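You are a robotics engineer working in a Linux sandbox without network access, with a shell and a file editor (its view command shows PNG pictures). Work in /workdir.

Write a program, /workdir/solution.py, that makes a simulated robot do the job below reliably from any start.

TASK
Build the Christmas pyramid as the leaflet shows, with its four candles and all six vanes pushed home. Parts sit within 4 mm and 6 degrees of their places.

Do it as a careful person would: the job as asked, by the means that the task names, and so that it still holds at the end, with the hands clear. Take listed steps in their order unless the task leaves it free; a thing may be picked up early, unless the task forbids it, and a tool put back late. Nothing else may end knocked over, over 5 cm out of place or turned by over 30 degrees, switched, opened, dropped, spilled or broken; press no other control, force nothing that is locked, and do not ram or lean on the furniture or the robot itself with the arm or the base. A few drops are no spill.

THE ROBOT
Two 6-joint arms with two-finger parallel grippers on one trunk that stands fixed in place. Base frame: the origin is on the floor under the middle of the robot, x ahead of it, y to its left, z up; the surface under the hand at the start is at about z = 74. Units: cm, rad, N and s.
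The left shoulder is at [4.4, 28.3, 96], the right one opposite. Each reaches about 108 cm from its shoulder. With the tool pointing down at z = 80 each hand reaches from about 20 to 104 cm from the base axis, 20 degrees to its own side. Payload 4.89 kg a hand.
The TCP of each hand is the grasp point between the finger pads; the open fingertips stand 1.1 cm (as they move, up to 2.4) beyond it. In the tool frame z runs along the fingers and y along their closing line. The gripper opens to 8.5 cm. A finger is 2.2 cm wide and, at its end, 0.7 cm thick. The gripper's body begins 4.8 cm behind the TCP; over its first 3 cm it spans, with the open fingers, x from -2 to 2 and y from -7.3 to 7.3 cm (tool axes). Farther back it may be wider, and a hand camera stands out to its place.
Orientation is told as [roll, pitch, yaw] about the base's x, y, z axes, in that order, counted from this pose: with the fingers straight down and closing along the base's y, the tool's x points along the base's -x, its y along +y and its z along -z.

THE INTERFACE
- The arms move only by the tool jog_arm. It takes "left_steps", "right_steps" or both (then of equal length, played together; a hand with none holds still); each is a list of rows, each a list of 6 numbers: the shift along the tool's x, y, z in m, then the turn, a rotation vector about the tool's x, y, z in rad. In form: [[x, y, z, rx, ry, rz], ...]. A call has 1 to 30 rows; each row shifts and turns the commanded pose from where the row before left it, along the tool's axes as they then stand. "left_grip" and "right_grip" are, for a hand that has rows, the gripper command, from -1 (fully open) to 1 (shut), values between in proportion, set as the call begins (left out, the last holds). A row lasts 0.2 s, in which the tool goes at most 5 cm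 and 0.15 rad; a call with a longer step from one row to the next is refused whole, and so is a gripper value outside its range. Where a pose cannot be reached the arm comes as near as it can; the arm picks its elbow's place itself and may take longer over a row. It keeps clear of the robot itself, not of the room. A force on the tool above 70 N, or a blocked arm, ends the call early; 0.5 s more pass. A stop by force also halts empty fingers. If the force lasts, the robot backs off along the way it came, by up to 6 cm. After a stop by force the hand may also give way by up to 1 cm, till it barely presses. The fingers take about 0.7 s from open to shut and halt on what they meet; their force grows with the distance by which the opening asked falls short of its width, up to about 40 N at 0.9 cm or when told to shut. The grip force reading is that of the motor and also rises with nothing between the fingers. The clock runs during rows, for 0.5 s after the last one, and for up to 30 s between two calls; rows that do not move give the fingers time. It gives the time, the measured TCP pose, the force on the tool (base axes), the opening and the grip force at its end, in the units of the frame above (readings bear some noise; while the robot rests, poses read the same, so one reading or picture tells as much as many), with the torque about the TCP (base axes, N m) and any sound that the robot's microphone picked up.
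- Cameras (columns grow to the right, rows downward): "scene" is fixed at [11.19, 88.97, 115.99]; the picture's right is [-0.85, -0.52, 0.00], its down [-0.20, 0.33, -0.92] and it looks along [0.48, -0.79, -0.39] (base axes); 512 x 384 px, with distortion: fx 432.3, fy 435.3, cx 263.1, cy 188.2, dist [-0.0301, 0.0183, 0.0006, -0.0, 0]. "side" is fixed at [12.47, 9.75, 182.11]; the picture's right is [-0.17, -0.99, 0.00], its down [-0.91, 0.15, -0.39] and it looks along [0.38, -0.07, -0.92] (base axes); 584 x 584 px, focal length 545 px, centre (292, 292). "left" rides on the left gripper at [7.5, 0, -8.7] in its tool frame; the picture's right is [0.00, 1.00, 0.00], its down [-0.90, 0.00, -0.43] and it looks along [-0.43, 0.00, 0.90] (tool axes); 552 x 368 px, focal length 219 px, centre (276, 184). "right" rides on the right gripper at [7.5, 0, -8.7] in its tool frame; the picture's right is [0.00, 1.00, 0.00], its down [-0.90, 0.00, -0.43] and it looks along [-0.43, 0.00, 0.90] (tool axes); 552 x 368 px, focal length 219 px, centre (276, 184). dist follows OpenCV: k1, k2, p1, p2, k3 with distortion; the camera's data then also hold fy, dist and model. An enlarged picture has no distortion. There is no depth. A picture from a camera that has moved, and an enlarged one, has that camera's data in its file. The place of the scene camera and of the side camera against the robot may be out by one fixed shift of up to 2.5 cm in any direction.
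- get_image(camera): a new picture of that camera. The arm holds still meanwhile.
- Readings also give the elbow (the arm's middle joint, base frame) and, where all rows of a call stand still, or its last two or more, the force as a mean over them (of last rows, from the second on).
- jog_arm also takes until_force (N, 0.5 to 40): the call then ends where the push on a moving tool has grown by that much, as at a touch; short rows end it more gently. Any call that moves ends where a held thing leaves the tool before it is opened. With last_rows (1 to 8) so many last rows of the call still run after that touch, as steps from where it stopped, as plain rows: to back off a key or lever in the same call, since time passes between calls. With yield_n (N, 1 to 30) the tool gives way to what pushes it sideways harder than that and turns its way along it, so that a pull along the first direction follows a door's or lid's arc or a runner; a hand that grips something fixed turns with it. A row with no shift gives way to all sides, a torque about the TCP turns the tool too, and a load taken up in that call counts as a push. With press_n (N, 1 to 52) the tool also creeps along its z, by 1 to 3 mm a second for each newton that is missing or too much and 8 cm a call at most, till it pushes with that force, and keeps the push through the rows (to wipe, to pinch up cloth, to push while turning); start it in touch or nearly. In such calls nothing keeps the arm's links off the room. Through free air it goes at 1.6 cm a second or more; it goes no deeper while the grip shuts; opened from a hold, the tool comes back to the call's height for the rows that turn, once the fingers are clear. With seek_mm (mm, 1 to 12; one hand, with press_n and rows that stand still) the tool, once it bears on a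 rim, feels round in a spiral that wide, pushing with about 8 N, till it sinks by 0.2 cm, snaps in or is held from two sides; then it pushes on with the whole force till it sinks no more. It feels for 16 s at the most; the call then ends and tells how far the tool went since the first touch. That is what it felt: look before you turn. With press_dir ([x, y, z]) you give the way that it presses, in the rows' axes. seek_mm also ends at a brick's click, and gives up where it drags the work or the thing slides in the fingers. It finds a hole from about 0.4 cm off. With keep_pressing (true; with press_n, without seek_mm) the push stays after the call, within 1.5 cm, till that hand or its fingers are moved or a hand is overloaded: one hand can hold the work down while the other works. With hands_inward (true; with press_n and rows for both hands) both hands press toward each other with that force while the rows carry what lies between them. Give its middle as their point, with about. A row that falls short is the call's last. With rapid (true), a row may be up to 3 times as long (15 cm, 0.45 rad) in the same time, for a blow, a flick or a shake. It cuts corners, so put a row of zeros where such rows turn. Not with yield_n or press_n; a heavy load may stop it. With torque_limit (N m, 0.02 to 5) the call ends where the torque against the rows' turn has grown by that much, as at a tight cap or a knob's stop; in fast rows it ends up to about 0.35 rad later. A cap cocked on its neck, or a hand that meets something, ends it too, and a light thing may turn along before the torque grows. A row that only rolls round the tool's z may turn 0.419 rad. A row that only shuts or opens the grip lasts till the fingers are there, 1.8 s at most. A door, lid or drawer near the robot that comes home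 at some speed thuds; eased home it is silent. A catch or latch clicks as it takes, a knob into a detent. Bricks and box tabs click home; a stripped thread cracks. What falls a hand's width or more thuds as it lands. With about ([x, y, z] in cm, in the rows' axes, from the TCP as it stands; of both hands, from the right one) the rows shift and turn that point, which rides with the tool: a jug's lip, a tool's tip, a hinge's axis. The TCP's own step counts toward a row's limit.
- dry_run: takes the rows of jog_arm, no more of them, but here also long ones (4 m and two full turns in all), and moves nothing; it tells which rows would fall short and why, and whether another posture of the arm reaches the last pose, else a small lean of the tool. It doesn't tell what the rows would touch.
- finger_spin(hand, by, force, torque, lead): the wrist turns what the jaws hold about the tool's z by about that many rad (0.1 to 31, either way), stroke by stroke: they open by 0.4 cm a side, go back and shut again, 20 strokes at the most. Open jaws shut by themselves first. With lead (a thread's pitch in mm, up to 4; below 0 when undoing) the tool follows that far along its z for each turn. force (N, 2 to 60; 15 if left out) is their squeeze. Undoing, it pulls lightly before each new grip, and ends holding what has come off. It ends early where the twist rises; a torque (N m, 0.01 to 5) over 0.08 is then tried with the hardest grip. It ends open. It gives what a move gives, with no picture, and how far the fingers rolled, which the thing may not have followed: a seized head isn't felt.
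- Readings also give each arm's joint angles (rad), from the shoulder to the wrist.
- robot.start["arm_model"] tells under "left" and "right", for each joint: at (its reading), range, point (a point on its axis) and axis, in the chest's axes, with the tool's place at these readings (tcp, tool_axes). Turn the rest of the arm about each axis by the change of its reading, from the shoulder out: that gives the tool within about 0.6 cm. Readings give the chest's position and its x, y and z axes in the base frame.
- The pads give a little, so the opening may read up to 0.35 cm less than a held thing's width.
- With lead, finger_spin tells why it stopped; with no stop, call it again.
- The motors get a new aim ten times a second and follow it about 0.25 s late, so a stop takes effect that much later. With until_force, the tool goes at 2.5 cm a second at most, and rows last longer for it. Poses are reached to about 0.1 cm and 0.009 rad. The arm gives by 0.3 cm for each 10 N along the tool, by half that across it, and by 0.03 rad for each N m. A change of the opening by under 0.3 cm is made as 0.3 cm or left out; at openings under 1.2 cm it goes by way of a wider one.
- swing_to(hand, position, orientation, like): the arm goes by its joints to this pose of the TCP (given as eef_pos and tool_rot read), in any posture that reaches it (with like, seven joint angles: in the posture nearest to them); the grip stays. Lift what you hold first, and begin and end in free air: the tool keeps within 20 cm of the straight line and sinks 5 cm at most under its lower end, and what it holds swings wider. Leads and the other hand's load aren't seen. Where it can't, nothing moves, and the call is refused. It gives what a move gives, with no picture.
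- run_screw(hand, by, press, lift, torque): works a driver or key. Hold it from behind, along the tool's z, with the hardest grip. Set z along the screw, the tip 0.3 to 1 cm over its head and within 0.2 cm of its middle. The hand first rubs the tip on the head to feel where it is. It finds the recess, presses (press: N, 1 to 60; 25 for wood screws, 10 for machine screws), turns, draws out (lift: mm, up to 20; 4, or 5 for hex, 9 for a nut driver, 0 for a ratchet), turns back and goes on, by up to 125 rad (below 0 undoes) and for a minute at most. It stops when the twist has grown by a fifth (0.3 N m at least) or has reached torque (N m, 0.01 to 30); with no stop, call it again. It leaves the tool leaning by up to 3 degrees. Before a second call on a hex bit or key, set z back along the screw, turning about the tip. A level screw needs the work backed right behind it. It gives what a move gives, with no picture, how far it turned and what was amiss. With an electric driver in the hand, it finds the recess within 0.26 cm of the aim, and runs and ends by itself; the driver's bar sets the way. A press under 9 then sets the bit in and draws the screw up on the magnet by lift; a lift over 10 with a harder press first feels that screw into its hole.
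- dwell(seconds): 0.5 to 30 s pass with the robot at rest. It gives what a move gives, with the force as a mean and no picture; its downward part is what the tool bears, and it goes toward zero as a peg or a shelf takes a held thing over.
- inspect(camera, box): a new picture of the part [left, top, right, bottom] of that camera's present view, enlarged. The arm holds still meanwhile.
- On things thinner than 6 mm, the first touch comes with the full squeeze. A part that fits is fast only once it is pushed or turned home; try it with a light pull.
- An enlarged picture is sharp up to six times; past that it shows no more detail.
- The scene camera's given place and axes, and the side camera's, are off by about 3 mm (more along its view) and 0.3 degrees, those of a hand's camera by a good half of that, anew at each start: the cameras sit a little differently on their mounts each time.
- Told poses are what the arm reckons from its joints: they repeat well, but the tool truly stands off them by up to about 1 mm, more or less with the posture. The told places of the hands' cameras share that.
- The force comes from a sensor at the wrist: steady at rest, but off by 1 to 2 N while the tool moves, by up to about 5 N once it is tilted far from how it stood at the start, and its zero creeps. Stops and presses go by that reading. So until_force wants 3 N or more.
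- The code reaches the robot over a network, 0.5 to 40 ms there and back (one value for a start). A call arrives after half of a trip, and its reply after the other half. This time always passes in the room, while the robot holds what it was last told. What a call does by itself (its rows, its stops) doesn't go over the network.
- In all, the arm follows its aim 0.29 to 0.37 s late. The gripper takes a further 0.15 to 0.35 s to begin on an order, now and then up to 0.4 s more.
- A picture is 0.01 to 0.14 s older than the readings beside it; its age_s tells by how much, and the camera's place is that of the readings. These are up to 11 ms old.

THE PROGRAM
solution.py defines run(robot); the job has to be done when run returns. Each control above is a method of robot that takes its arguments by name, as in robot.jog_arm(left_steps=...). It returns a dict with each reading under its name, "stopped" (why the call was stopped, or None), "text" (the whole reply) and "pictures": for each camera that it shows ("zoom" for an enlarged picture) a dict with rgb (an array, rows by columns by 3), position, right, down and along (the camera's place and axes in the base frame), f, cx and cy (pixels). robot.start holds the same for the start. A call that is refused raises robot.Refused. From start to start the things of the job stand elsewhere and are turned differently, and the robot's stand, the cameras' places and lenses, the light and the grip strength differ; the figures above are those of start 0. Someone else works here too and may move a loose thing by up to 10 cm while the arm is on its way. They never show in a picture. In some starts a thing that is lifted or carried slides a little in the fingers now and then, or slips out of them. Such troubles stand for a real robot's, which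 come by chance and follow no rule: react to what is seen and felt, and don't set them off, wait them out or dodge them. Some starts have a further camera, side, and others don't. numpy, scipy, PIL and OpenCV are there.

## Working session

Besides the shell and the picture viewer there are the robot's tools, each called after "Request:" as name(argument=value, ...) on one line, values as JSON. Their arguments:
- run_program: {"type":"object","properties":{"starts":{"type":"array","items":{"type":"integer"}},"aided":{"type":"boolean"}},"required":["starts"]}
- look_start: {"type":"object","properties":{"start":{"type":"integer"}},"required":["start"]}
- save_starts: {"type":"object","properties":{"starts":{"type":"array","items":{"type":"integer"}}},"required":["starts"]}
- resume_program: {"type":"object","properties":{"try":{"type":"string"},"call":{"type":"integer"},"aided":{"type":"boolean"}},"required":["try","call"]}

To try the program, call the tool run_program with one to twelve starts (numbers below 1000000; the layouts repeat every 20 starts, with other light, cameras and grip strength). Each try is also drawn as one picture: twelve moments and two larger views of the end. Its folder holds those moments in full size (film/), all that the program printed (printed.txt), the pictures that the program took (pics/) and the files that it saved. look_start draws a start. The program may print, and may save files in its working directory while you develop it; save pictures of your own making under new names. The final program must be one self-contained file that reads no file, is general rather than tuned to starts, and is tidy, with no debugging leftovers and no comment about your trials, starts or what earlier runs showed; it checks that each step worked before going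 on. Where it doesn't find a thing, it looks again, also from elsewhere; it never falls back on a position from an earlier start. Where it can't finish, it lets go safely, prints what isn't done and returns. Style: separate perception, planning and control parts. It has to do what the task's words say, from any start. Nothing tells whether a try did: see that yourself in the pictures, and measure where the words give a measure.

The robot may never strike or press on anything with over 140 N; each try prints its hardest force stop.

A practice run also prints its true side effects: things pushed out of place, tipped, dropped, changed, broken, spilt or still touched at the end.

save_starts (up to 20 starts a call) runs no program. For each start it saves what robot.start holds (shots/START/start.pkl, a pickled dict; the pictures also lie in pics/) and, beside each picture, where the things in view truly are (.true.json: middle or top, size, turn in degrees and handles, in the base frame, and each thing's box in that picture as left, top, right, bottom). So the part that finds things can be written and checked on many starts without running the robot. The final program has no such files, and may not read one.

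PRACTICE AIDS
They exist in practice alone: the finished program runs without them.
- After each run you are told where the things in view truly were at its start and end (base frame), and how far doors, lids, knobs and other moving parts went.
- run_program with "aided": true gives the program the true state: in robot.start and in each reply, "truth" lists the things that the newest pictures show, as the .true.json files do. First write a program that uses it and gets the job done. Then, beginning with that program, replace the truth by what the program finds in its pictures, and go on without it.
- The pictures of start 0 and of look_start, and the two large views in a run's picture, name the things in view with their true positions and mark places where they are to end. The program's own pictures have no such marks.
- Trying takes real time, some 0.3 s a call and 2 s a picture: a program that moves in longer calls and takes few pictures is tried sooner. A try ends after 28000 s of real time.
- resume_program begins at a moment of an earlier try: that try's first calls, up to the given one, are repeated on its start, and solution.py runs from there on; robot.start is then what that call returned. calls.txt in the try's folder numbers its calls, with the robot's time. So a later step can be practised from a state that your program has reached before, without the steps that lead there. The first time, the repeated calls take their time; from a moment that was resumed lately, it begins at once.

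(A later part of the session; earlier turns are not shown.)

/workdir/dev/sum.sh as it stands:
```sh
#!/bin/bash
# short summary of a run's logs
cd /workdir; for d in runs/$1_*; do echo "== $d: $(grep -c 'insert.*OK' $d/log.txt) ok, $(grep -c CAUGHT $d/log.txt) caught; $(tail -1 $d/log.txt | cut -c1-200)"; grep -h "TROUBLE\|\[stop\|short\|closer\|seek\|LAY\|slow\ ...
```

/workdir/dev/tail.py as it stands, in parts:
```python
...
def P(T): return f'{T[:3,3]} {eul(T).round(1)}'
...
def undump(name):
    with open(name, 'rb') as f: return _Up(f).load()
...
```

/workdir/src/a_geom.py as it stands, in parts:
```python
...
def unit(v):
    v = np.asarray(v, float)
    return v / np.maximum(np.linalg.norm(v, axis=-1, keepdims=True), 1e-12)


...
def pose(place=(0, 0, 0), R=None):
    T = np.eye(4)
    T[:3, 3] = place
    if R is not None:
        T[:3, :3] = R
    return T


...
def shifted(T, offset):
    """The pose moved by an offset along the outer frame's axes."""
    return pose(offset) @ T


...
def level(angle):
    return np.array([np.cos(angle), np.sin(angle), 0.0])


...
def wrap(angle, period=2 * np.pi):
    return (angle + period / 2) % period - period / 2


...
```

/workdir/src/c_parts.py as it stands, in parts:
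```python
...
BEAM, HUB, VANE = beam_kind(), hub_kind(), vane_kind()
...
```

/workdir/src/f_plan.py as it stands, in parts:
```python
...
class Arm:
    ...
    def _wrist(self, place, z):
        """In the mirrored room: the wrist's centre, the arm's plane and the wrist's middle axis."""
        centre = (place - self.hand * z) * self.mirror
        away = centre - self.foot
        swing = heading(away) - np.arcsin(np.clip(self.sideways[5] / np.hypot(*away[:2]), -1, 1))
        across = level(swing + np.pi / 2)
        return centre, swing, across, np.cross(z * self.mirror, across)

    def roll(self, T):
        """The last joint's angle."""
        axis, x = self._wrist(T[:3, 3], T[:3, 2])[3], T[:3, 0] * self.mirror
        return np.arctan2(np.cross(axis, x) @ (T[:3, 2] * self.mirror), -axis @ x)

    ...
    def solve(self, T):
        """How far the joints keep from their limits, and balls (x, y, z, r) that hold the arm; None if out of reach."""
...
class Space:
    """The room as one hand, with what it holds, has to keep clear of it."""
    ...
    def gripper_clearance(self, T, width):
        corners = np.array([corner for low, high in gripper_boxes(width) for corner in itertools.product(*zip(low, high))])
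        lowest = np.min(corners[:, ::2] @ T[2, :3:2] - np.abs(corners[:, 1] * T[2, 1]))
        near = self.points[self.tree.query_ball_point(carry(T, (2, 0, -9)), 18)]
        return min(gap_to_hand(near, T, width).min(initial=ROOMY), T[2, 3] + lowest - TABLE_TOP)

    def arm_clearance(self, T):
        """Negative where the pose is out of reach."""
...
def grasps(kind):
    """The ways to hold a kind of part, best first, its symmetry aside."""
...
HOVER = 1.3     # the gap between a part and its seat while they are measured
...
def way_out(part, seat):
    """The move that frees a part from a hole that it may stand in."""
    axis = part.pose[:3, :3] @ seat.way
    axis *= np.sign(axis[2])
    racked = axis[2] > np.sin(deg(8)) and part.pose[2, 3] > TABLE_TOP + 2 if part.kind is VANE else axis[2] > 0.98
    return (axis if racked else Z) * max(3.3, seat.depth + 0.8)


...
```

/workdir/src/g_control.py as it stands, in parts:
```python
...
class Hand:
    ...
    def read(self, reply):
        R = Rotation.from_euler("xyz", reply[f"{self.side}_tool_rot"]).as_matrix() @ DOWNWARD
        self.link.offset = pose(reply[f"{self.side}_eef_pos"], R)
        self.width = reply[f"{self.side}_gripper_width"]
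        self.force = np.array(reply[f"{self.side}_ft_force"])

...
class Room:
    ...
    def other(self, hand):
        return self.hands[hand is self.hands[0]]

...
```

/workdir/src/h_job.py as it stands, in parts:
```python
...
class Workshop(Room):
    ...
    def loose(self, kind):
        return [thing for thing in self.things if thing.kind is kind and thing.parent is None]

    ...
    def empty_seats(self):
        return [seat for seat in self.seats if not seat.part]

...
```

Request:
run_program(starts=[4,6,7,8])

```text
start 4: the program ran to its end; ended at 1140 s after 652 calls; force stops 0; side effects: none; picture: runs/026_start4/film.png
truly, at the start (base frame, cm): pyramid base middle [44.1, 6.0, 75.7], turned 90.0 degrees; pyramid turntable middle [55.0, 49.1, 82.3], turned -110.0 degrees; turned pillar middle [55.0, 30.3, 81.3], turned -179.0 degrees; turned pillar middle [55.2, 23.8, 81.3], turned -179.0 degrees; thin candle middle [41.7, 42.0, 78.3], turned -179.0 degrees; thin candle middle [41.9, 35.8, 78.3], turned -179.0 degrees; thin candle middle [42.0, 29.6, 78.3], turned -179.0 degrees; thin candle middle [42.2, 23.4, 78.3], turned -179.0 degrees; cross beam middle [23.3, 39.9, 74.6], turned 101.0 degrees; rotor hub middle [25.3, -11.1, 76.7], turned 78.0 degrees; rotor vane middle [36.0, -22.9, 78.0], turned 100.0 degrees; rotor vane middle [43.1, -21.6, 78.0], turned 100.0 degrees; rotor vane middle [50.2, -20.3, 78.0], turned 100.0 degrees; rotor vane middle [38.2, -34.6, 78.0], turned -80.0 degrees; rotor vane middle [45.3, -33.4, 78.0], turned -80.0 degrees; rotor vane middle [52.3, -32.1, 78.0], turned -80.0 degrees
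truly, at the end (base frame, cm): pyramid base middle [44.1, 6.0, 75.7], turned 90.0 degrees; pyramid turntable middle [44.1, 6.0, 84.2], turned -166.0 degrees; turned pillar middle [44.1, 13.5, 82.5], turned 125.0 degrees; turned pillar middle [44.2, -1.5, 82.5], turned 74.0 degrees; thin candle middle [37.3, 11.9, 79.5], turned 145.0 degrees; thin candle middle [50.9, 12.0, 79.5], turned 119.0 degrees; thin candle middle [51.0, 0.0, 79.5], turned 161.0 degrees; thin candle middle [37.4, -0.1, 79.5], turned -172.0 degrees; cross beam middle [44.1, 6.0, 88.1], turned 90.0 degrees; rotor hub middle [44.1, 6.0, 92.9], turned 75.0 degrees; rotor vane middle [50.5, 7.6, 93.7], turned 14.0 degrees; rotor vane middle [42.3, -0.4, 93.7], turned -107.0 degrees; rotor vane middle [37.8, 4.2, 93.7], turned -165.0 degrees; rotor vane middle [48.7, 1.2, 93.7], turned -47.0 degrees; rotor vane middle [45.8, 12.3, 93.7], turned 75.0 degrees; rotor vane middle [39.4, 10.6, 93.7], turned 135.0 degrees
Setback: the pillar slipped out of the fingers.
The pyramid is built.

start 6: the program ran to its end; ended at 1010 s after 586 calls; force stops 0; side effects: none; picture: runs/026_start6/film.png
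truly, at the start (base frame, cm): pyramid base middle [42.2, 3.7, 75.7], turned 93.0 degrees; pyramid turntable middle [63.8, 39.9, 82.1], turned 179.0 degrees; turned pillar middle [52.6, 28.7, 81.3], turned 164.0 degrees; turned pillar middle [50.8, 22.4, 81.3], turned 164.0 degrees; thin candle middle [43.4, 43.8, 78.3], turned 164.0 degrees; thin candle middle [41.7, 37.8, 78.3], turned 164.0 degrees; thin candle middle [40.0, 31.9, 78.3], turned 164.0 degrees; thin candle middle [38.3, 25.9, 78.3], turned 164.0 degrees; cross beam middle [26.8, 29.1, 74.6], turned 73.0 degrees; rotor hub middle [32.2, -29.4, 77.5], turned -168.0 degrees; rotor vane middle [38.1, -22.0, 78.0], turned 102.0 degrees; rotor vane middle [45.1, -20.6, 78.0], turned 102.0 degrees; rotor vane middle [52.2, -19.2, 78.0], turned 102.0 degrees; rotor vane middle [40.4, -33.8, 78.0], turned -78.0 degrees; rotor vane middle [47.5, -32.4, 78.0], turned -78.0 degrees; rotor vane middle [54.6, -30.9, 78.0], turned -78.0 degrees
truly, at the end (base frame, cm): pyramid base middle [42.2, 3.7, 75.7], turned 93.0 degrees; pyramid turntable middle [42.2, 3.7, 84.2], turned 150.0 degrees; turned pillar middle [42.6, -3.8, 82.5], turned 79.0 degrees; turned pillar middle [41.8, 11.2, 82.5], turned 114.0 degrees; thin candle middle [35.8, -2.7, 79.5], turned 150.0 degrees; thin candle middle [35.1, 9.4, 79.5], turned 133.0 degrees; thin candle middle [49.3, -1.9, 79.5], turned 146.0 degrees; thin candle middle [48.7, 10.1, 79.5], turned 135.0 degrees; cross beam middle [42.2, 3.7, 88.1], turned 93.0 degrees; rotor hub middle [42.2, 3.7, 92.9], turned -127.0 degrees; rotor vane middle [46.2, 8.9, 93.7], turned 53.0 degrees; rotor vane middle [39.5, 9.7, 93.7], turned 114.0 degrees; rotor vane middle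 [38.3, -1.6, 93.7], turned -126.0 degrees; rotor vane middle [44.8, -2.4, 93.7], turned -67.0 degrees; rotor vane middle [48.7, 2.9, 93.7], turned -7.0 degrees; rotor vane middle [35.7, 4.5, 93.7], turned 173.0 degrees
The pyramid is built.

start 7: the program ran to its end; ended at 1102 s after 616 calls; force stops 0; side effects: none; picture: runs/026_start7/film.png
truly, at the start (base frame, cm): pyramid base middle [49.2, 2.0, 75.7], turned 87.0 degrees; pyramid turntable middle [67.3, 42.7, 82.1], turned 118.0 degrees; turned pillar middle [59.7, 30.7, 81.3], turned -178.0 degrees; turned pillar middle [60.0, 24.2, 81.3], turned -178.0 degrees; thin candle middle [46.2, 42.1, 78.3], turned -178.0 degrees; thin candle middle [46.5, 35.9, 78.3], turned -178.0 degrees; thin candle middle [46.7, 29.7, 78.3], turned -178.0 degrees; thin candle middle [47.0, 23.5, 78.3], turned -178.0 degrees; cross beam middle [40.1, 48.7, 74.6], turned -90.0 degrees; rotor hub middle [39.2, -24.3, 77.5], turned 168.0 degrees; rotor vane middle [47.3, -22.4, 78.0], turned 93.0 degrees; rotor vane middle [54.5, -22.0, 78.0], turned 93.0 degrees; rotor vane middle [61.7, -21.6, 78.0], turned 93.0 degrees; rotor vane middle [48.0, -34.4, 78.0], turned -87.0 degrees; rotor vane middle [55.2, -33.9, 78.0], turned -87.0 degrees; rotor vane middle [62.4, -33.5, 78.0], turned -87.0 degrees
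truly, at the end (base frame, cm): pyramid base middle [49.3, 2.0, 75.7], turned 87.0 degrees; pyramid turntable middle [49.3, 2.0, 84.2], turned 68.0 degrees; turned pillar middle [49.6, 9.5, 82.5], turned 68.0 degrees; turned pillar middle [48.9, -5.5, 82.5], turned -118.0 degrees; thin candle middle [42.2, -3.6, 79.5], turned 165.0 degrees; thin candle middle [42.8, 8.4, 79.5], turned 139.0 degrees; thin candle middle [56.4, 7.7, 79.5], turned 137.0 degrees; thin candle middle [55.8, -4.2, 79.5], turned 0.0 degrees; cross beam middle [49.2, 2.0, 88.1], turned 87.0 degrees; rotor hub middle [49.3, 2.0, 92.9], turned -164.0 degrees; rotor vane middle [54.0, -2.6, 93.7], turned -45.0 degrees; rotor vane middle [44.5, 6.6, 93.7], turned 136.0 degrees; rotor vane middle [43.0, 0.1, 93.7], turned -163.0 degrees; rotor vane middle [47.7, -4.4, 93.7], turned -104.0 degrees; rotor vane middle [50.9, 8.4, 93.7], turned 75.0 degrees; rotor vane middle [55.6, 3.8, 93.7], turned 16.0 degrees
The pyramid is built.

start 8: the program ran to its end; ended at 1220 s after 675 calls; force stops 0; side effects: none; picture: runs/026_start8/film.png
truly, at the start (base frame, cm): pyramid base middle [38.1, -6.2, 75.7], turned -89.0 degrees; pyramid turntable middle [60.7, 39.9, 82.1], turned 158.0 degrees; turned pillar middle [55.0, 19.3, 81.3], turned 170.0 degrees; turned pillar middle [53.8, 12.9, 81.3], turned 170.0 degrees; thin candle middle [44.3, 33.4, 78.3], turned 170.0 degrees; thin candle middle [43.2, 27.3, 78.3], turned 170.0 degrees; thin candle middle [42.1, 21.2, 78.3], turned 170.0 degrees; thin candle middle [41.0, 15.1, 78.3], turned 170.0 degrees; cross beam middle [28.6, 22.2, 74.6], turned -108.0 degrees; rotor hub middle [29.9, -27.8, 77.5], turned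 -99.0 degrees; rotor vane middle [39.3, -28.8, 78.0], turned 67.0 degrees; rotor vane middle [45.9, -31.6, 78.0], turned 67.0 degrees; rotor vane middle [52.6, -34.3, 78.0], turned 67.0 degrees; rotor vane middle [34.7, -39.9, 78.0], turned -113.0 degrees; rotor vane middle [41.3, -42.6, 78.0], turned -113.0 degrees; rotor vane middle [48.0, -45.4, 78.0], turned -113.0 degrees
truly, at the end (base frame, cm): pyramid base middle [38.0, -6.2, 75.7], turned -89.0 degrees; pyramid turntable middle [38.0, -6.2, 84.2], turned 96.0 degrees; turned pillar middle [37.9, 1.3, 82.5], turned 166.0 degrees; turned pillar middle [38.2, -13.7, 82.5], turned -106.0 degrees; thin candle middle [31.1, -0.3, 79.5], turned 148.0 degrees; thin candle middle [44.7, 0.0, 79.5], turned 125.0 degrees; thin candle middle [31.4, -12.3, 79.5], turned -146.0 degrees; thin candle middle [44.9, -12.0, 79.5], turned 18.0 degrees; cross beam middle [38.1, -6.2, 88.1], turned 91.0 degrees; rotor hub middle [38.0, -6.2, 92.9], turned -94.0 degrees; rotor vane middle [38.9, -29.3, 78.0], turned 69.0 degrees; rotor vane middle [44.0, -3.3, 93.6], turned 26.0 degrees; rotor vane middle [43.6, -9.8, 93.6], turned -33.0 degrees; rotor vane middle [32.6, -2.4, 93.8], turned 145.0 degrees; rotor vane middle [38.6, 0.4, 93.6], turned 85.0 degrees; rotor vane middle [37.7, -12.7, 93.8], turned -92.0 degrees
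Setback: the pillar doesn't sit well in the fingers.
Setback: the vane doesn't come free.
Setback: there is no vane that a hand can take to its place.
Setback: there is no vane that a hand can take to its place.
Setback: there is no vane that a hand can take to its place.
Setback: there is no vane that a hand can take to its place.
Setback: there is no vane that a hand can take to its place.
Setback: there is no vane that a hand can take to its place.
Setback: there is no vane that a hand can take to its place.
Setback: there is no vane that a hand can take to its place.
Not done: still to go in: vane.
```

```bash
cd /workdir; dev/sum.sh 026 170 14; grep -n "slipped" -B8 -A6 runs/026_start4/log.txt | cut -c1-220
```

```text
== runs/026_start4: 15 ok, 2 caught; [652 1140s] END cpu 123.8 real 1350.13
[76 136s]   [stop] stopped in row 6 (left hand): the held thing left the tool; the commanded pose is now the measured one
[76 136s] TROUBLE the pillar slipped out of the fingers 
== runs/026_start6: 15 ok, 0 caught; [586 1010s] END cpu 105.14 real 1188.03
== runs/026_start7: 15 ok, 1 caught; [616 1102s] END cpu 108.4 real 1269.83
[95 168s]   [slow route] 2.0 None
== runs/026_start8: 14 ok, 0 caught; [675 1220s] END cpu 191.58 real 1446.26
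[74 144s]   [seek] [-0.05  0.14 -1.37] ["left joints allow a turn about the tool's z of: [2.618, -3.316]", 'the left tool went since the first touch: [-0.02, 0.13, -0.01]
[90 177s] TROUBLE the pillar doesn't sit well in the fingers 
[361 649s] TROUBLE the vane doesn't come free 
[589 1050s] TROUBLE there is no vane that a hand can take to its place ('right', '[ 52.31 -34.91  81.37] [178.8 -16.2  67.7]', '->', '[ 45.323 -10.644 102.051] [-180.   -
[601 1064s] TROUBLE there is no vane that a hand can take to its place ('right', '[ 52.31 -34.91  81.37] [178.8 -16.2  67.7]', '->', '[ 45.323 -10.644 102.051] [-180.   -
[613 1087s] TROUBLE there is no vane that a hand can take to its place ('right', '[ 52.31 -34.91  81.37] [178.8 -16.2  67.7]', '->', '[ 45.323 -10.644 102.051] [-180.   -
[625 1110s] TROUBLE there is no vane that a hand can take to its place ('right', '[ 52.31 -34.91  81.37] [178.8 -16.2  67.7]', '->', '[ 45.323 -10.644 102.051] [-180.   -
[637 1134s] TROUBLE there is no vane that a hand can take to its place ('right', '[ 52.31 -34.91  81.37] [178.8 -16.2  67.7]', '->', '[ 45.323 -10.644 102.051] [-180.   -
[649 1156s] TROUBLE there is no vane that a hand can take to its place ('right', '[ 52.31 -34.91  81.37] [178.8 -16.2  67.7]', '->', '[ 45.323 -10.644 102.051] [-180.   -
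[661 1179s] TROUBLE there is no vane that a hand can take to its place ('right', '[ 52.31 -34.91  81.37] [178.8 -16.2  67.7]', '->', '[ 45.323 -10.644 102.051] [-180.   -
[673 1203s] TROUBLE there is no vane that a hand can take to its place ('right', '[ 52.31 -34.91  81.37] [178.8 -16.2  67.7]', '->', '[ 45.323 -10.644 102.051] [-180.   -
7-[45 82s]   fit base 1 0.91 [ 0.05 -0.04 -0.15] [0. 0. 0.]
8-[49 90s]   meas turntable sup 0.81 0.78 seat [ 0.01 -0.01 -0.18] [ 0.2 -0.  -0. ] part [-0.01 -0.02  0.04] [-0.1 -0.3  0. ] 
9-[61 109s]   insert turntable OK [0. 0. 0.]  1.80(0.01,-0.08):0.0 0.96(0.02,-0.12):-0.9 0.48:0.2 0.48 0.06:0.1 0.05:3.4
10-[65 113s]   meas turntable sup 0.73 0.81 seat [-0.02 -0.02 -0.15] [ 0.1 -0.   0. ] part [ 0.02 -0.04  0.03] [ 0. -0.  0.] SEATED
11-[65 113s] CHOOSE pillar left [54.9 30.2 81.2] grasp [0.  0.  9.2] [180.   0. 180.] cpu 0.33
12-[67 117s]   fit pillar 1 0.87 [-0.09  0.08  0.34] [-0.4 -0.2  0. ]
13-[69 118s]   fit pillar 2 0.82 [ 0.02 -0.02 -0.19] [ 0.3  0.2 -0. ]
14-[76 136s]   [stop] stopped in row 6 (left hand): the held thing left the tool; the commanded pose is now the measured one
15:[76 136s] TROUBLE the pillar slipped out of the fingers 
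16-[88 145s] stock 8 complete base:[43.9  6.  75.7]/0.78 candle rack:[48.5 33.1 74.9]/0.89 vane rack:[ 39.7 -28.2  75.9]/0.85 vane:[ 52.1 -32.   78. ]/0.94 vane:[ 42.9 -21.6  78. ]/0.92 vane:[ 45.1 -33.3  78. ]/0.94 vane
17-[88 145s] CHOOSE pillar left [55.  23.7 81.2] grasp [0.  0.  9.2] [180.   0. 180.] cpu 0.33
18-[90 154s]   fit pillar 1 0.88 [-0.05  0.06  0.36] [-0.1 -0.1 -0. ]
19-[92 155s]   fit pillar 2 0.87 [ 0.04 -0.05 -0.28] [0.3 0.3 0. ]
20-[100 176s]   fit pillar 1 0.54 [ 0.09  0.01 -0.06] [ 0.1 -0.4  0. ]
21-[100 176s]   fit base 1 0.92 [ 0.09 -0.05 -0.09] [ 0. -0.  0.]
```

```bash
cd /workdir; grep -n "doesn't come free" -B7 -A6 runs/026_start8/log.txt | cut -c1-520; echo; grep -n "doesn't sit well" -B12 -A6 runs/026_start8/log.txt | cut -c1-260; ls runs/026_start8 | grep -v pkl | sed -n 1,200p | tr '\n' ' ' | cut -c1-2500; grep -h "drawn" runs/02[456]*/log.txt | sed 's/^.*drawn//' | tr '\n' ' '
```

```text
76-[320 575s]   fit base 1 0.92 [-0.02 -0.07 -0.03] [ 0.  -0.  -0.1]
77-[324 584s]   meas hub sup 0.84 0.86 seat [ 0.    0.06 -0.05] [-0.2 -0.1  0.1] part [-0.    0.01 -0.  ] [ 0.3 -0.  -1. ] 
78-[338 608s]   insert hub OK [0. 0. 0.]  2.72(0.03,0.04):0.0 1.85(0.05,0.01):-0.6 1.43:-0.4 0.50 0.08:-0.1 -0.01:1.0 -0.01:5.3
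79-[342 612s]   meas hub sup 0.94 0.94 seat [ 0.05  0.05 -0.06] [-0.2  0.1 -0. ] part [-0.01 -0.    0.04] [ 0.1 -0.1 -3.7] SEATED
80-[342 612s] CHOOSE vane right [ 47.9 -45.3  78.1] grasp [1.35 0.   2.4 ] [180.   0.   0.] cpu 0.62
81-[344 616s]   fit vane 1 0.94 [ 0.04  0.22 -0.22] [-0.1 -2.2 -1.1]
82-[346 618s]   fit vane 2 0.91 [-0.01 -0.03  0.05] [-0.7  0.6  0.4]
83:[361 649s] TROUBLE the vane doesn't come free 
84-[373 660s] stock 8 complete base:[38.  -6.1 75.7]/0.61 candle rack:[49.4 23.4 75. ]/0.82 vane rack:[ 39.5 -35.1  75.8]/0.8 leaflet:[ 69.5 -14.4  87.1]/0.64 vane:[ 39.1 -28.5  77.9]/0.89 vane:[ 34.8 -39.7  78.2]/0.95 vane:[ 47.9 -45.4  78.1]/0.96 vane:[ 41.5 -42.3  77.9]/0.93 vane:[ 45.8 -31.1  77.9]/0.82 vane:[ 52.5 -33.7  78. ]/0.79
85-[373 660s] CHOOSE vane right [ 47.9 -45.4  78.1] grasp [1.35 0.   2.  ] [180.   0.   0.] cpu 0.59
86-[375 670s]   fit vane 1 0.96 [ 0.03  0.08 -0.07] [ 0.1 -1.2 -0.4]
87-[377 671s]   fit vane 2 0.94 [ 0.01 -0.    0.03] [-0.3  1.   0.4]
88-[387 692s]   drawn [0.6, 0.4, 0.9]
89-[389 695s]   fit vane 1 0.79 [-0.03 -0.    0.01] [-0.5 -1.   0.3]

12-[58 96s]   fit pillar 2 0.67 [ 0.05 -0.04 -0.18] [0.1 0.  0. ]
13-[65 111s]   fit pillar 1 0.51 [ 0.09 -0.03 -0.03] [-0.2 -0.4 -0. ]
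14-[65 111s]   fit base 1 0.89 [-0.   -0.02 -0.06] [ 0.  0. -0.]
15-[69 119s]   meas pillar sup 0.65 0.86 seat [ 0.01 -0.   -0.07] [-0.1 -0.2 -0.1] part [-0.15  0.    0.14] [-0.2  0.3  0. ] 
16-[74 144s]   [seek] [-0.05  0.14 -1.37] ["left joints allow a turn about the tool's z of: [2.618, -3.316]", 'the left tool went since the first touch: [-0.02, 0.13, -0.01]'] None
17-[74 144s]   insert pillar OK [0. 0. 0.]  1.91(0.06,0.00):0.0 1.43(0.03,-0.03)!
18-[78 149s]   meas pillar sup 0.74 0.83 seat [-0.09 -0.05 -0.06] [ 0.2 -0.3  0.3] part [ 0.01  0.01 -0.03] [ 0.4 -0.8 -0. ] SEATED
19-[78 149s] CHOOSE pillar left [53.8 13.  81.3] grasp [0.  0.  9.2] [180.   0. 180.] cpu 0.11
20-[80 152s]   fit pillar 1 0.81 [-0.    0.03  0.31] [-0.5 -0.3 -0. ]
21-[82 154s]   fit pillar 2 0.75 [ 0.05 -0.06 -0.24] [0.2 0.2 0.1]
22-[90 177s]   fit pillar 1 0.38 [ 0.08  0.03 -0.11] [ 0.2 -0.1  0. ]
23-[90 177s]   fit base 1 0.81 [-0.01 -0.09 -0.03] [-0.   0.  -0.1]
24:[90 177s] TROUBLE the pillar doesn't sit well in the fingers 
25-[102 190s] stock 8 complete base:[37.9 -6.1 75.7]/0.66 candle rack:[49.4 23.4 75. ]/0.8 vane rack:[ 39.5 -35.4  75.8]/0.79 leaflet:[ 69.5 -14.4  87.2]/0.6 vane:[ 39.2 -28.8  77.9]/0.95 vane:[ 34.6 -39.8  78.1]/0.95 vane:[ 47.9 -45.3  78.1]/0.95 vane:[ 41.3 
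26-[105 201s]   fit pillar 1 0.62 [-0.04  0.    0.03] [-0.  0.  0.]
27-[105 201s]   fit base 1 0.87 [ 0.01  0.05 -0.05] [-0.  -0.   0.1]
28-[109 212s]   meas pillar sup 0.73 0.86 seat [ 0.01  0.03 -0.07] [ 0.2 -0.  -0. ] part [-0.11 -0.02  0.08] [-0.2  0.8  0. ] 
29-[121 231s]   insert pillar OK [0. 0. 0.]  1.96(-0.05,0.01):0.0 1.23(0.03,0.03):0.2 0.68:-0.3 0.47 0.07:0.1 0.05:3.1
30-[125 236s]   meas pillar sup 0.71 0.89 seat [ 0.03  0.01 -0.05] [ 0.   0.1 -0. ] part [-0.02 -0.02  0.05] [0.1 0.1 3.4] SEATED
calls.txt film film.png log.txt o0022_survey.jpg o0026_fit_turntable.jpg o0038_meas_turntable.jpg o0054_meas_turntable.jpg o0058_fit_pillar.jpg o0065_fit_pillar.jpg o0069_meas_pillar.jpg o0078_meas_pillar.jpg o0082_fit_pillar.jpg o0090_fit_pillar.jpg o0102_survey.jpg o0105_fit_pillar.jpg o0109_meas_pillar.jpg o0125_meas_pillar.jpg o0129_fit_candle.jpg o0140_meas_candle.jpg o0158_meas_candle.jpg o0162_fit_candle.jpg o0174_meas_candle.jpg o0177_meas_candle.jpg o0197_meas_candle.jpg o0201_fit_candle.jpg o0212_meas_candle.jpg o0232_meas_candle.jpg o0236_fit_candle.jpg o0248_meas_candle.jpg o0268_meas_candle.jpg o0274_fit_beam.jpg o0285_meas_beam.jpg o0308_meas_beam.jpg o0312_fit_hub.jpg o0324_meas_hub.jpg o0342_meas_hub.jpg o0346_fit_vane.jpg o0373_survey.jpg o0377_fit_vane.jpg o0393_meas_vane.jpg o0414_meas_vane.jpg o0418_fit_vane.jpg o0442_meas_vane.jpg o0465_meas_vane.jpg o0469_fit_vane.jpg o0488_meas_vane.jpg o0510_meas_vane.jpg o0514_fit_vane.jpg o0530_meas_vane.jpg o0550_meas_vane.jpg o0554_fit_vane.jpg o0569_meas_vane.jpg o0589_meas_vane.jpg o0601_survey.jpg o0613_survey.jpg o0625_survey.jpg o0637_survey.jpg o0649_survey.jpg o0661_survey.jpg o0673_survey.jpg pics printed.txt solution.py 
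 [1.9]  [1.0]  [1.0]  [-0.1]  [0.1]  [0.5]  [0.4]  [0.8]  [0.6]  [4.3, 3.5, 4.4, 1.9, -3.4, 0.3, 0.1]  [-1.3, 0.4, 0.5]  [-1.4, -0.3, 0.4]  [-1.9, 0.7, 0.6]  [-2.9, 0.8, 1.1]  [-0.4, 0.3, 0.9]  [1.7]  [1.2]  [0.6]  [1.3]  [0.9]  [0.4]  [1.2]  [1.2]  [0.8]  [-3.7, 0.0, 0.3]  [-2.4, 1.0, 1.6]  [-0.9, 0.0, 0.5]  [-1.4, 0.9, 0.7]  [-2.0, 0.3, 1.6]  [-1.4, 0.5, 2.0]  [-1.8, 0.6, 1.2]  [-3.8, 0.7, 0.6]  [-1.3, 1.2, 1.2]  [-2.2, -0.1, 0.6]  [-0.8, 0.6, 0.5]  [-2.9, -0.2, 0.1]  [-0.8, 0.3, 0.6]  [-1.1, 0.1, 0.5]  [2.5, -3.2, -1.0, 0.5]  [-0.5, 1.3, 1.2]  [-2.4, -0.5, 1.4]  [-0.6, 0.4, 0.1]  [-2.5, 0.4, 0.8]  [-1.6, 0.2, 0.8]  [-2.4, 0.5, 0.8]  [-2.8, 0.9, 1.0]  [2.2, 3.8, -3.4, 0.1, 0.5]  [-2.7, 0.6, 0.5]  [-2.4, 0.2, -0.1]  [-3.0, 0.2, 0.2]  [-2.0, 0.4, 0.6]  [2.2, 4.4, -1.9, 0.2, 0.7]  [-0.4, 0.3, 0.4]  [-1.4, 0.6, 1.2]  [-3.2, 0.5, 0.8]  [-1.6, 0.2, 0.4]  [-0.7, 0.6, 0.4]  [-1.9, 0.1, 0.4]  [-2.2, 0.5, 0.9]  [-3.1, 0.5, 0.8]  [-1.4, 0.6, -0.3]  [-3.1, 0.3, 0.3]  [-1.2, 0.5, 1.0]  [-1.3, -0.3, 0.8]  [-0.9, 0.9, 1.0]  [-1.7, 0.3, 1.0]  [0.6, 0.4, 0.9]  [5.2, 0.7, 4.8, 0.4, 0.7, 0.9]  [-3.1, 0.2, 0.8]  [-1.6, 0.7, 0.8]  [0.5, 0.7, 0.8] 
```

```bash
cd /workdir; sed -n '346,362p' runs/026_start8/calls.txt | cut -c1-200; grep "stock" runs/026_start8/log.txt | sed -n '1p;3p;4p' | cut -c1-700; python - <<'EOF'
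from PIL import Image
import glob
a=Image.open('/workdir/runs/026_start8/o0601_survey.jpg'); print(a.size)
b=Image.open('/workdir/runs/026_start8/o0346_fit_vane.jpg'); print(b.size)
EOF
ls runs/026_start8/film
```

```text
346 618.1 s inspect
347 619.9 s jog_arm
348 622.1 s jog_arm
349 623.2 s dwell
350 624.6 s jog_arm
351 628.0 s jog_arm
352 629.1 s dwell
353 631.5 s jog_arm
354 635.0 s jog_arm
355 636.1 s dwell
356 638.5 s jog_arm
357 641.9 s jog_arm
358 643.0 s dwell
359 645.4 s jog_arm
360 646.6 s jog_arm
361 648.7 s jog_arm
362 652.5 s jog_arm
[22 16s] stock 8 complete base:[38.  -6.2 75.7]/0.67 candle rack:[49.4 23.4 75. ]/0.84 vane rack:[ 39.4 -35.4  75.8]/0.77 leaflet:[ 69.4 -14.4  87.2]/0.74 turntable:[60.7 40.  82. ]/0.87 vane:[ 39.2 -28.8  78. ]/0.97 vane:[ 34.6 -39.8  78.1]/0.95 vane:[ 47.9 -45.3  78.1]/0.94 vane:[ 41.3 -42.6  78. ]/0.89 vane:[ 45.8 -31.6  78. ]/0.83 vane:[ 52.4 -34.3  78. ]/0.82 beam:[28.7 22.3 74.7]/0.87 candle:[43.3 27.4 78.1]/0.93 candle:[44.4 33.5 78.5]/0.89 candle:[42.1 21.2 78. ]/0.88 candle:[41.1 15.2 78.3]/0.8 pillar:[53.8 13.  81.3]/0.68 pillar:[55.  19.3 81.3]/0.66 hub:[ 29.8 -27.8  77.4]/0.74
[373 660s] stock 8 complete base:[38.  -6.1 75.7]/0.61 candle rack:[49.4 23.4 75. ]/0.82 vane rack:[ 39.5 -35.1  75.8]/0.8 leaflet:[ 69.5 -14.4  87.1]/0.64 vane:[ 39.1 -28.5  77.9]/0.89 vane:[ 34.8 -39.7  78.2]/0.95 vane:[ 47.9 -45.4  78.1]/0.96 vane:[ 41.5 -42.3  77.9]/0.93 vane:[ 45.8 -31.1  77.9]/0.82 vane:[ 52.5 -33.7  78. ]/0.79
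[601 1064s] stock 8 complete base:[38.  -6.2 75.7]/0.7 candle rack:[49.3 23.4 75.1]/0.88 vane rack:[ 39.2 -35.9  75.7]/0.81 leaflet:[ 69.5 -14.4  87.2]/0.7 vane:[ 38.8 -29.3  77.8]/0.97
(2208, 736)
(1104, 368)
00_0s.png
01_59s.png
02_96s.png
03_152s.png
04_224s.png
05_311s.png
06_385s.png
07_535s.png
08_734s.png
09_905s.png
10_1059s.png
11_1220s.png
```

View /workdir/runs/026_start8/film.png

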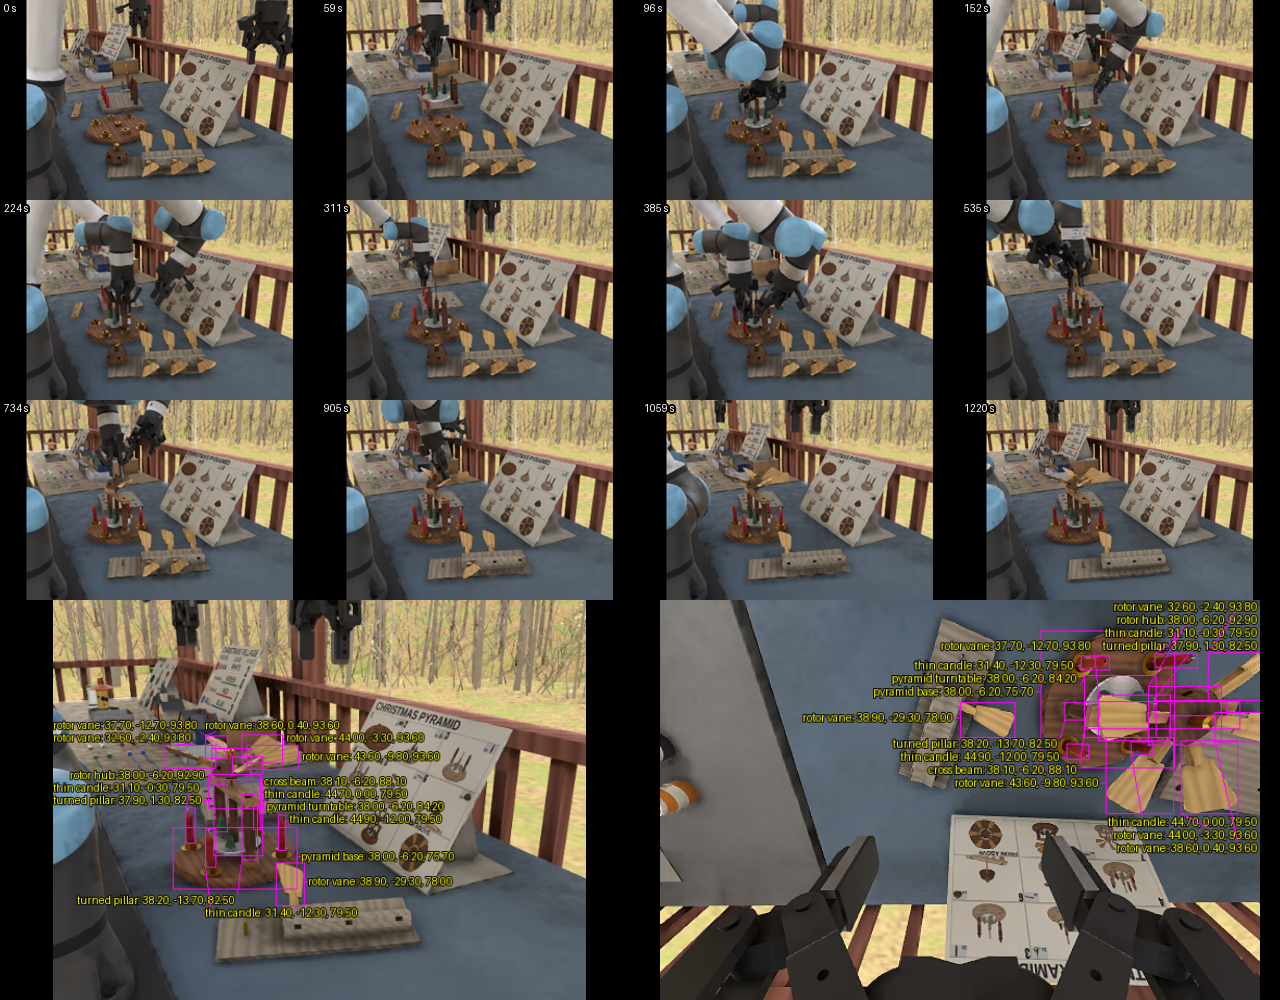

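```bash
cd /workdir; ls runs/026_start8/ck_* | tail -3; cat > tmp/d1.py <<'EOF'
exec(open('/workdir/dev/t.py').read())
b,_=undump(sorted(glob.glob('/workdir/runs/026_start8/ck_*'))[-1])
seat=b.empty_seats()[0]; part=b.loose(VANE)[0]
print(P(seat.pose), P(part.pose))
for hand in b.hands:
  for park in range(1):
    sp=Space(b,hand,[part],b.other(hand).parks[park])
    for g in grasps(VANE):
        for nm,frames,w,ap in (('pick',[part.pose@t for t in VANE.twins],g.opening,way_out(part,seat)),('seat',[seat.pose@t for t in VANE.twins],g.width+1.2,(seat.depth+HOVER)*seat.outward)):
            for f in frames:
                T=f@g.tool
                if T[2,2]>0: continue
                s=hand.arm.solve(T)
                print(hand.side,P(g.tool),nm,s and round(s[0],2), 'roll',round(hand.arm.roll(T),2), [ (round(sp.arm_clearance(U),1), round(sp.gripper_clearance(U,w),2)) for U in (T,T@pose((0,0,-g.standoff)),shifted(T,ap))])
EOF
python tmp/d1.py
```

```text
runs/026_start8/ck_0649.pkl
runs/026_start8/ck_0661.pkl
runs/026_start8/ck_0673.pkl
[35.272 -7.353 92.647] [  -0.2  -18.3 -154.4] [ 37.507 -32.531  76.776] [ -2.1 -16.8  69.2]
left [1.35 0.   2.  ] [180.   0.   0.] pick 0.82 roll -0.85 [(np.float64(-2.3), np.float64(0.29)), (np.float64(-2.3), np.float64(1.37)), (np.float64(-0.8), np.float64(2.77))]
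left [1.35 0.   2.  ] [180.   0.   0.] seat 1.02 roll 1.11 [(np.float64(8.7), np.float64(0.47)), (np.float64(8.7), np.float64(1.54)), (np.float64(8.6), np.float64(2.25))]
left [1.35 0.   2.4 ] [180.   0.   0.] pick 0.81 roll -0.85 [(np.float64(-2.3), np.float64(0.31)), (np.float64(-2.3), np.float64(1.37)), (np.float64(-0.8), np.float64(3.09))]
left [1.35 0.   2.4 ] [180.   0.   0.] seat 1.03 roll 1.11 [(np.float64(8.7), np.float64(0.47)), (np.float64(8.7), np.float64(1.54)), (np.float64(8.7), np.float64(2.57))]
left [1.35 0.   2.  ] [180.   0. 180.] pick 0.76 roll 2.29 [(np.float64(-2.3), np.float64(0.29)), (np.float64(-2.3), np.float64(1.37)), (np.float64(-0.8), np.float64(2.77))]
left [1.35 0.   2.  ] [180.   0. 180.] seat 1.02 roll -2.03 [(np.float64(8.7), np.float64(0.47)), (np.float64(8.7), np.float64(1.54)), (np.float64(8.6), np.float64(2.25))]
left [1.35 0.   2.4 ] [180.   0. 180.] pick 0.76 roll 2.3 [(np.float64(-2.3), np.float64(0.31)), (np.float64(-2.3), np.float64(1.37)), (np.float64(-0.8), np.float64(3.09))]
left [1.35 0.   2.4 ] [180.   0. 180.] seat 1.02 roll -2.03 [(np.float64(8.7), np.float64(0.47)), (np.float64(8.7), np.float64(1.54)), (np.float64(8.7), np.float64(2.57))]
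right [1.35 0.   2.  ] [180.   0.   0.] pick None roll 1.6 [(-4.0, np.float64(0.29)), (np.float64(10.0), np.float64(1.37)), (np.float64(10.9), np.float64(2.77))]
right [1.35 0.   2.  ] [180.   0.   0.] seat 0.87 roll 0.1 [(np.float64(9.2), np.float64(0.47)), (np.float64(9.2), np.float64(1.54)), (np.float64(9.3), np.float64(2.25))]
right [1.35 0.   2.4 ] [180.   0.   0.] pick None roll 1.59 [(-4.0, np.float64(0.31)), (np.float64(10.0), np.float64(1.37)), (np.float64(10.9), np.float64(3.09))]
right [1.35 0.   2.4 ] [180.   0.   0.] seat 0.88 roll 0.1 [(np.float64(9.2), np.float64(0.47)), (np.float64(9.2), np.float64(1.54)), (np.float64(9.3), np.float64(2.57))]
right [1.35 0.   2.  ] [180.   0. 180.] pick None roll -1.54 [(-4.0, np.float64(0.29)), (np.float64(10.0), np.float64(1.37)), (np.float64(10.9), np.float64(2.77))]
right [1.35 0.   2.  ] [180.   0. 180.] seat None roll -3.04 [(-4.0, np.float64(0.47)), (-4.0, np.float64(1.54)), (-4.0, np.float64(2.25))]
right [1.35 0.   2.4 ] [180.   0. 180.] pick None roll -1.55 [(-4.0, np.float64(0.31)), (np.float64(10.0), np.float64(1.37)), (np.float64(10.9), np.float64(3.09))]
right [1.35 0.   2.4 ] [180.   0. 180.] seat None roll -3.04 [(-4.0, np.float64(0.47)), (-4.0, np.float64(1.54)), (-4.0, np.float64(2.57))]
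```

```bash
cd /workdir; cat >> tmp/d1.py <<'EOF'
print('----')
hand=b.hands[1]; print(hand.arm.limits, hand.arm.foot, hand.arm.upper, hand.arm.fore, hand.arm.hand, hand.arm.wrist, hand.arm.sideways)
def joints(arm,T):
    centre, swing, across, axis = arm._wrist(T[:3, 3], T[:3, 2])
    out, knuckle = level(swing), centre - arm.wrist * unit(axis)
    ahead, up = (knuckle - arm.foot) @ out, knuckle[2] - arm.foot[2]
    cosine = (ahead ** 2 + up ** 2 - arm.upper ** 2 - arm.fore ** 2) / (2 * arm.upper * arm.fore)
    elbow = np.arccos(cosine)
    lean = np.arctan2(ahead, up) - np.arctan2(arm.fore * np.sin(elbow), arm.upper + arm.fore * cosine)
    bend = lean + elbow + wrap(np.pi / 2 - np.arctan2(axis @ out, axis[2]))
    return np.array([-swing, lean, elbow, bend, np.pi / 2, arm.roll(T)])
for g in grasps(VANE)[:2]:
  for t in VANE.twins:
    T=part.pose@t@g.tool
    if T[2,2]<0: print(P(T), joints(hand.arm,T))
EOF
python tmp/d1.py | sed -n '/----/,$p'; grep -h "short\|meets itself\|itself" runs/0[12]*/log.txt | cut -c1-900 | head -5
```

```text
----
[[-2.967  2.967]
 [-1.658  1.955]
 [ 0.035  2.77 ]
 [-1.152  4.765]
 [-2.967  2.967]
 [-3.054  3.054]] [ 5.99 42.02 96.01] 42.496092524240716 39.20386933723707 24.204709999999988 10.003427426782109 [  0.    -13.801 -13.801  -0.703  -0.697 -13.395 -13.397]
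[ 37.694 -31.837  79.08 ] [177.9 -16.8  69.2] [-0.348  0.035  2.745  2.822  1.571  1.598]
[ 37.64  -31.94   79.462] [177.9 -16.8  69.2] [-0.352  0.011  2.743  2.794  1.571  1.593]
[352 660s]   [short] left [-0.589  0.25  -0.411] [ 2.6  2.8 -0.4] time: 660.5 | left_eef_pos: [38.61, 42.25, 113.38] | left_tool_rot: [-0.045, 0.101, 0.007] | left_ft_force: [0.1, -0.7, -0.3] | left_wrist_torque: [0.13, 0.03, 0.0] | left_gripper_width: 8.53 | left_gripper_force: 0.0 | left_joint angles: [-0.431, -0.4, 0.0, 1.883, 1.372, 1.571, -0.422] | left_elbow: [-8.79, 34.4, 135.11] | right_eef_pos: [48.04, -18.04, 112.99] | right_tool_rot: [-0.002, -0.347, 0.004] | right_ft_force: [-1.0, 0.2, -1.5] | right_wrist_torque: [-0.01, -0.2, 0.0] | right_gripper_width: 8.53 | right_gripper_force: 0.1 | right_joint angles: [0.288, -0.215, 0.0, 1.915, 2.032, 1.669, 0.269] | right_elbow: [-2.91, -43.91, 137.51] | left joints allow a turn about the tool's z of: [2.618, -3.491] | chest position: [-0.01, 0.0, 96.01] | chest axes: [[1.0, 0.0, 0.0], [0.0, 1.0, 0.0], [0.0, 0.0, 1.0]]
[358 665s]   [short] left [-0.772  0.24  -0.485] [ 1.7  2.1 -0.8] time: 665.2 | left_eef_pos: [48.56, 18.24, 113.72] | left_tool_rot: [-0.035, -0.312, 0.014] | left_ft_force: [0.2, -0.2, -0.1] | left_wrist_torque: [0.01, 0.05, 0.02] | left_gripper_width: 8.53 | left_gripper_force: 0.0 | left_joint angles: [0.255, -0.206, 0.0, 1.878, 1.981, 1.62, 0.257] | left_elbow: [-2.62, 43.5, 137.6] | right_eef_pos: [38.03, -42.02, 113.0] | right_tool_rot: [0.005, 0.052, 0.002] | right_ft_force: [-0.2, -0.6, -0.8] | right_wrist_torque: [0.09, -0.05, 0.0] | right_gripper_width: 8.53 | right_gripper_force: 0.1 | right_joint angles: [-0.417, -0.452, 0.0, 1.936, 1.435, 1.588, -0.419] | right_elbow: [-10.7, -33.79, 134.21] | left joints allow a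 turn about the tool's z of: [3.316, -2.793] | chest position: [-0.02, 0.0, 96.01] | chest axes: [[1.0, -0.0001, 0.0001], [0.0001, 1.0, 0.0], [-0.0001, 0.0, 1.0]]
[364 688s]   [short] left [-0.234  0.186  0.559] [ 0.9  2.  -0.6] time: 688.5 | left_eef_pos: [62.29, 44.24, 110.49] | left_tool_rot: [-0.017, -0.14, 0.185] | left_ft_force: [-0.2, -1.0, -0.4] | left_wrist_torque: [0.14, -0.02, 0.04] | left_gripper_width: 8.53 | left_gripper_force: 0.1 | left_joint angles: [-0.295, 0.058, 0.0, 1.649, 1.845, 1.539, -0.108] | left_elbow: [8.62, 41.99, 138.41] | right_eef_pos: [48.09, -17.99, 112.97] | right_tool_rot: [-0.002, -0.347, -0.004] | right_ft_force: [-1.2, 0.4, -1.9] | right_wrist_torque: [-0.02, -0.25, -0.01] | right_gripper_width: 8.53 | right_gripper_force: 0.1 | right_joint angles: [0.29, -0.213, 0.0, 1.915, 2.033, 1.67, 0.278] | right_elbow: [-2.79, -43.9, 137.48] | left joints allow a turn about the tool's z of: [2.793, -3.142] | chest position: [-0.01, 0.0, 96.01] | chest axes: [[1.0, 0.0, 0.0], [0.0, 1.0, 0.0], [0.0, 0.0, 1.0]]
[370 694s]   [short] left [-0.196  0.12  -1.02 ] [1.3 1.4 0.1] time: 694.2 | left_eef_pos: [30.37, 17.12, 113.97] | left_tool_rot: [-0.023, 0.199, -0.002] | left_ft_force: [0.2, 0.4, -0.3] | left_wrist_torque: [-0.04, 0.06, 0.04] | left_gripper_width: 8.53 | left_gripper_force: 0.0 | left_joint angles: [0.335, -0.319, 0.0, 1.81, 1.309, 1.485, 0.326] | left_elbow: [-6.81, 45.7, 136.31] | right_eef_pos: [62.04, -44.06, 110.99] | right_tool_rot: [0.0, -0.176, -0.175] | right_ft_force: [-1.0, 0.2, -0.9] | right_wrist_torque: [-0.01, -0.17, 0.0] | right_gripper_width: 8.53 | right_gripper_force: 0.0 | right_joint angles: [-0.288, 0.033, 0.0, 1.676, 1.885, 1.55, -0.112] | right_elbow: [7.59, -41.7, 138.49] | left joints allow a turn about the tool's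 z of: [3.316, -2.618] | chest position: [-0.02, 0.0, 96.01] | chest axes: [[1.0, 0.0, 0.0001], [0.0, 1.0, 0.0], [-0.0001, 0.0, 1.0]]
[292 563s]   [short] left [-0.003 -0.034  0.571] [ 0.1 -0.5  0.5] time: 562.9 | left_eef_pos: [55.14, -7.91, 86.59] | left_tool_rot: [0.012, -0.009, -3.079] | left_ft_force: [0.1, 0.5, 0.3] | left_mean force: [0.14, 0.58, 0.44] | left_wrist_torque: [-0.06, 0.04, -0.01] | left_gripper_width: 2.52 | left_gripper_force: 0.1 | left_joint angles: [0.595, 0.623, 0.0, 1.475, 2.098, 1.555, -2.484] | left_elbow: [26.12, 27.51, 130.51] | right_eef_pos: [53.09, -18.86, 87.57] | right_tool_rot: [0.003, -0.571, 1.396] | right_ft_force: [1.3, 1.3, -0.1] | right_mean force: [1.02, 1.48, 0.13] | right_wrist_torque: [-0.15, 0.16, 0.09] | right_gripper_width: 8.52 | right_gripper_force: 0.1 | right_joint angles: [-0.072, 0.216, 0.0, 2.234, 2.512, 1.002, -1.45] | right_elbow: [15.12, -41.9, 137.5] | left joints allow a turn about the tool's z of: [0.524, -5.411] | chest position: [-0.0, -0.01, 96.0] | ches
```

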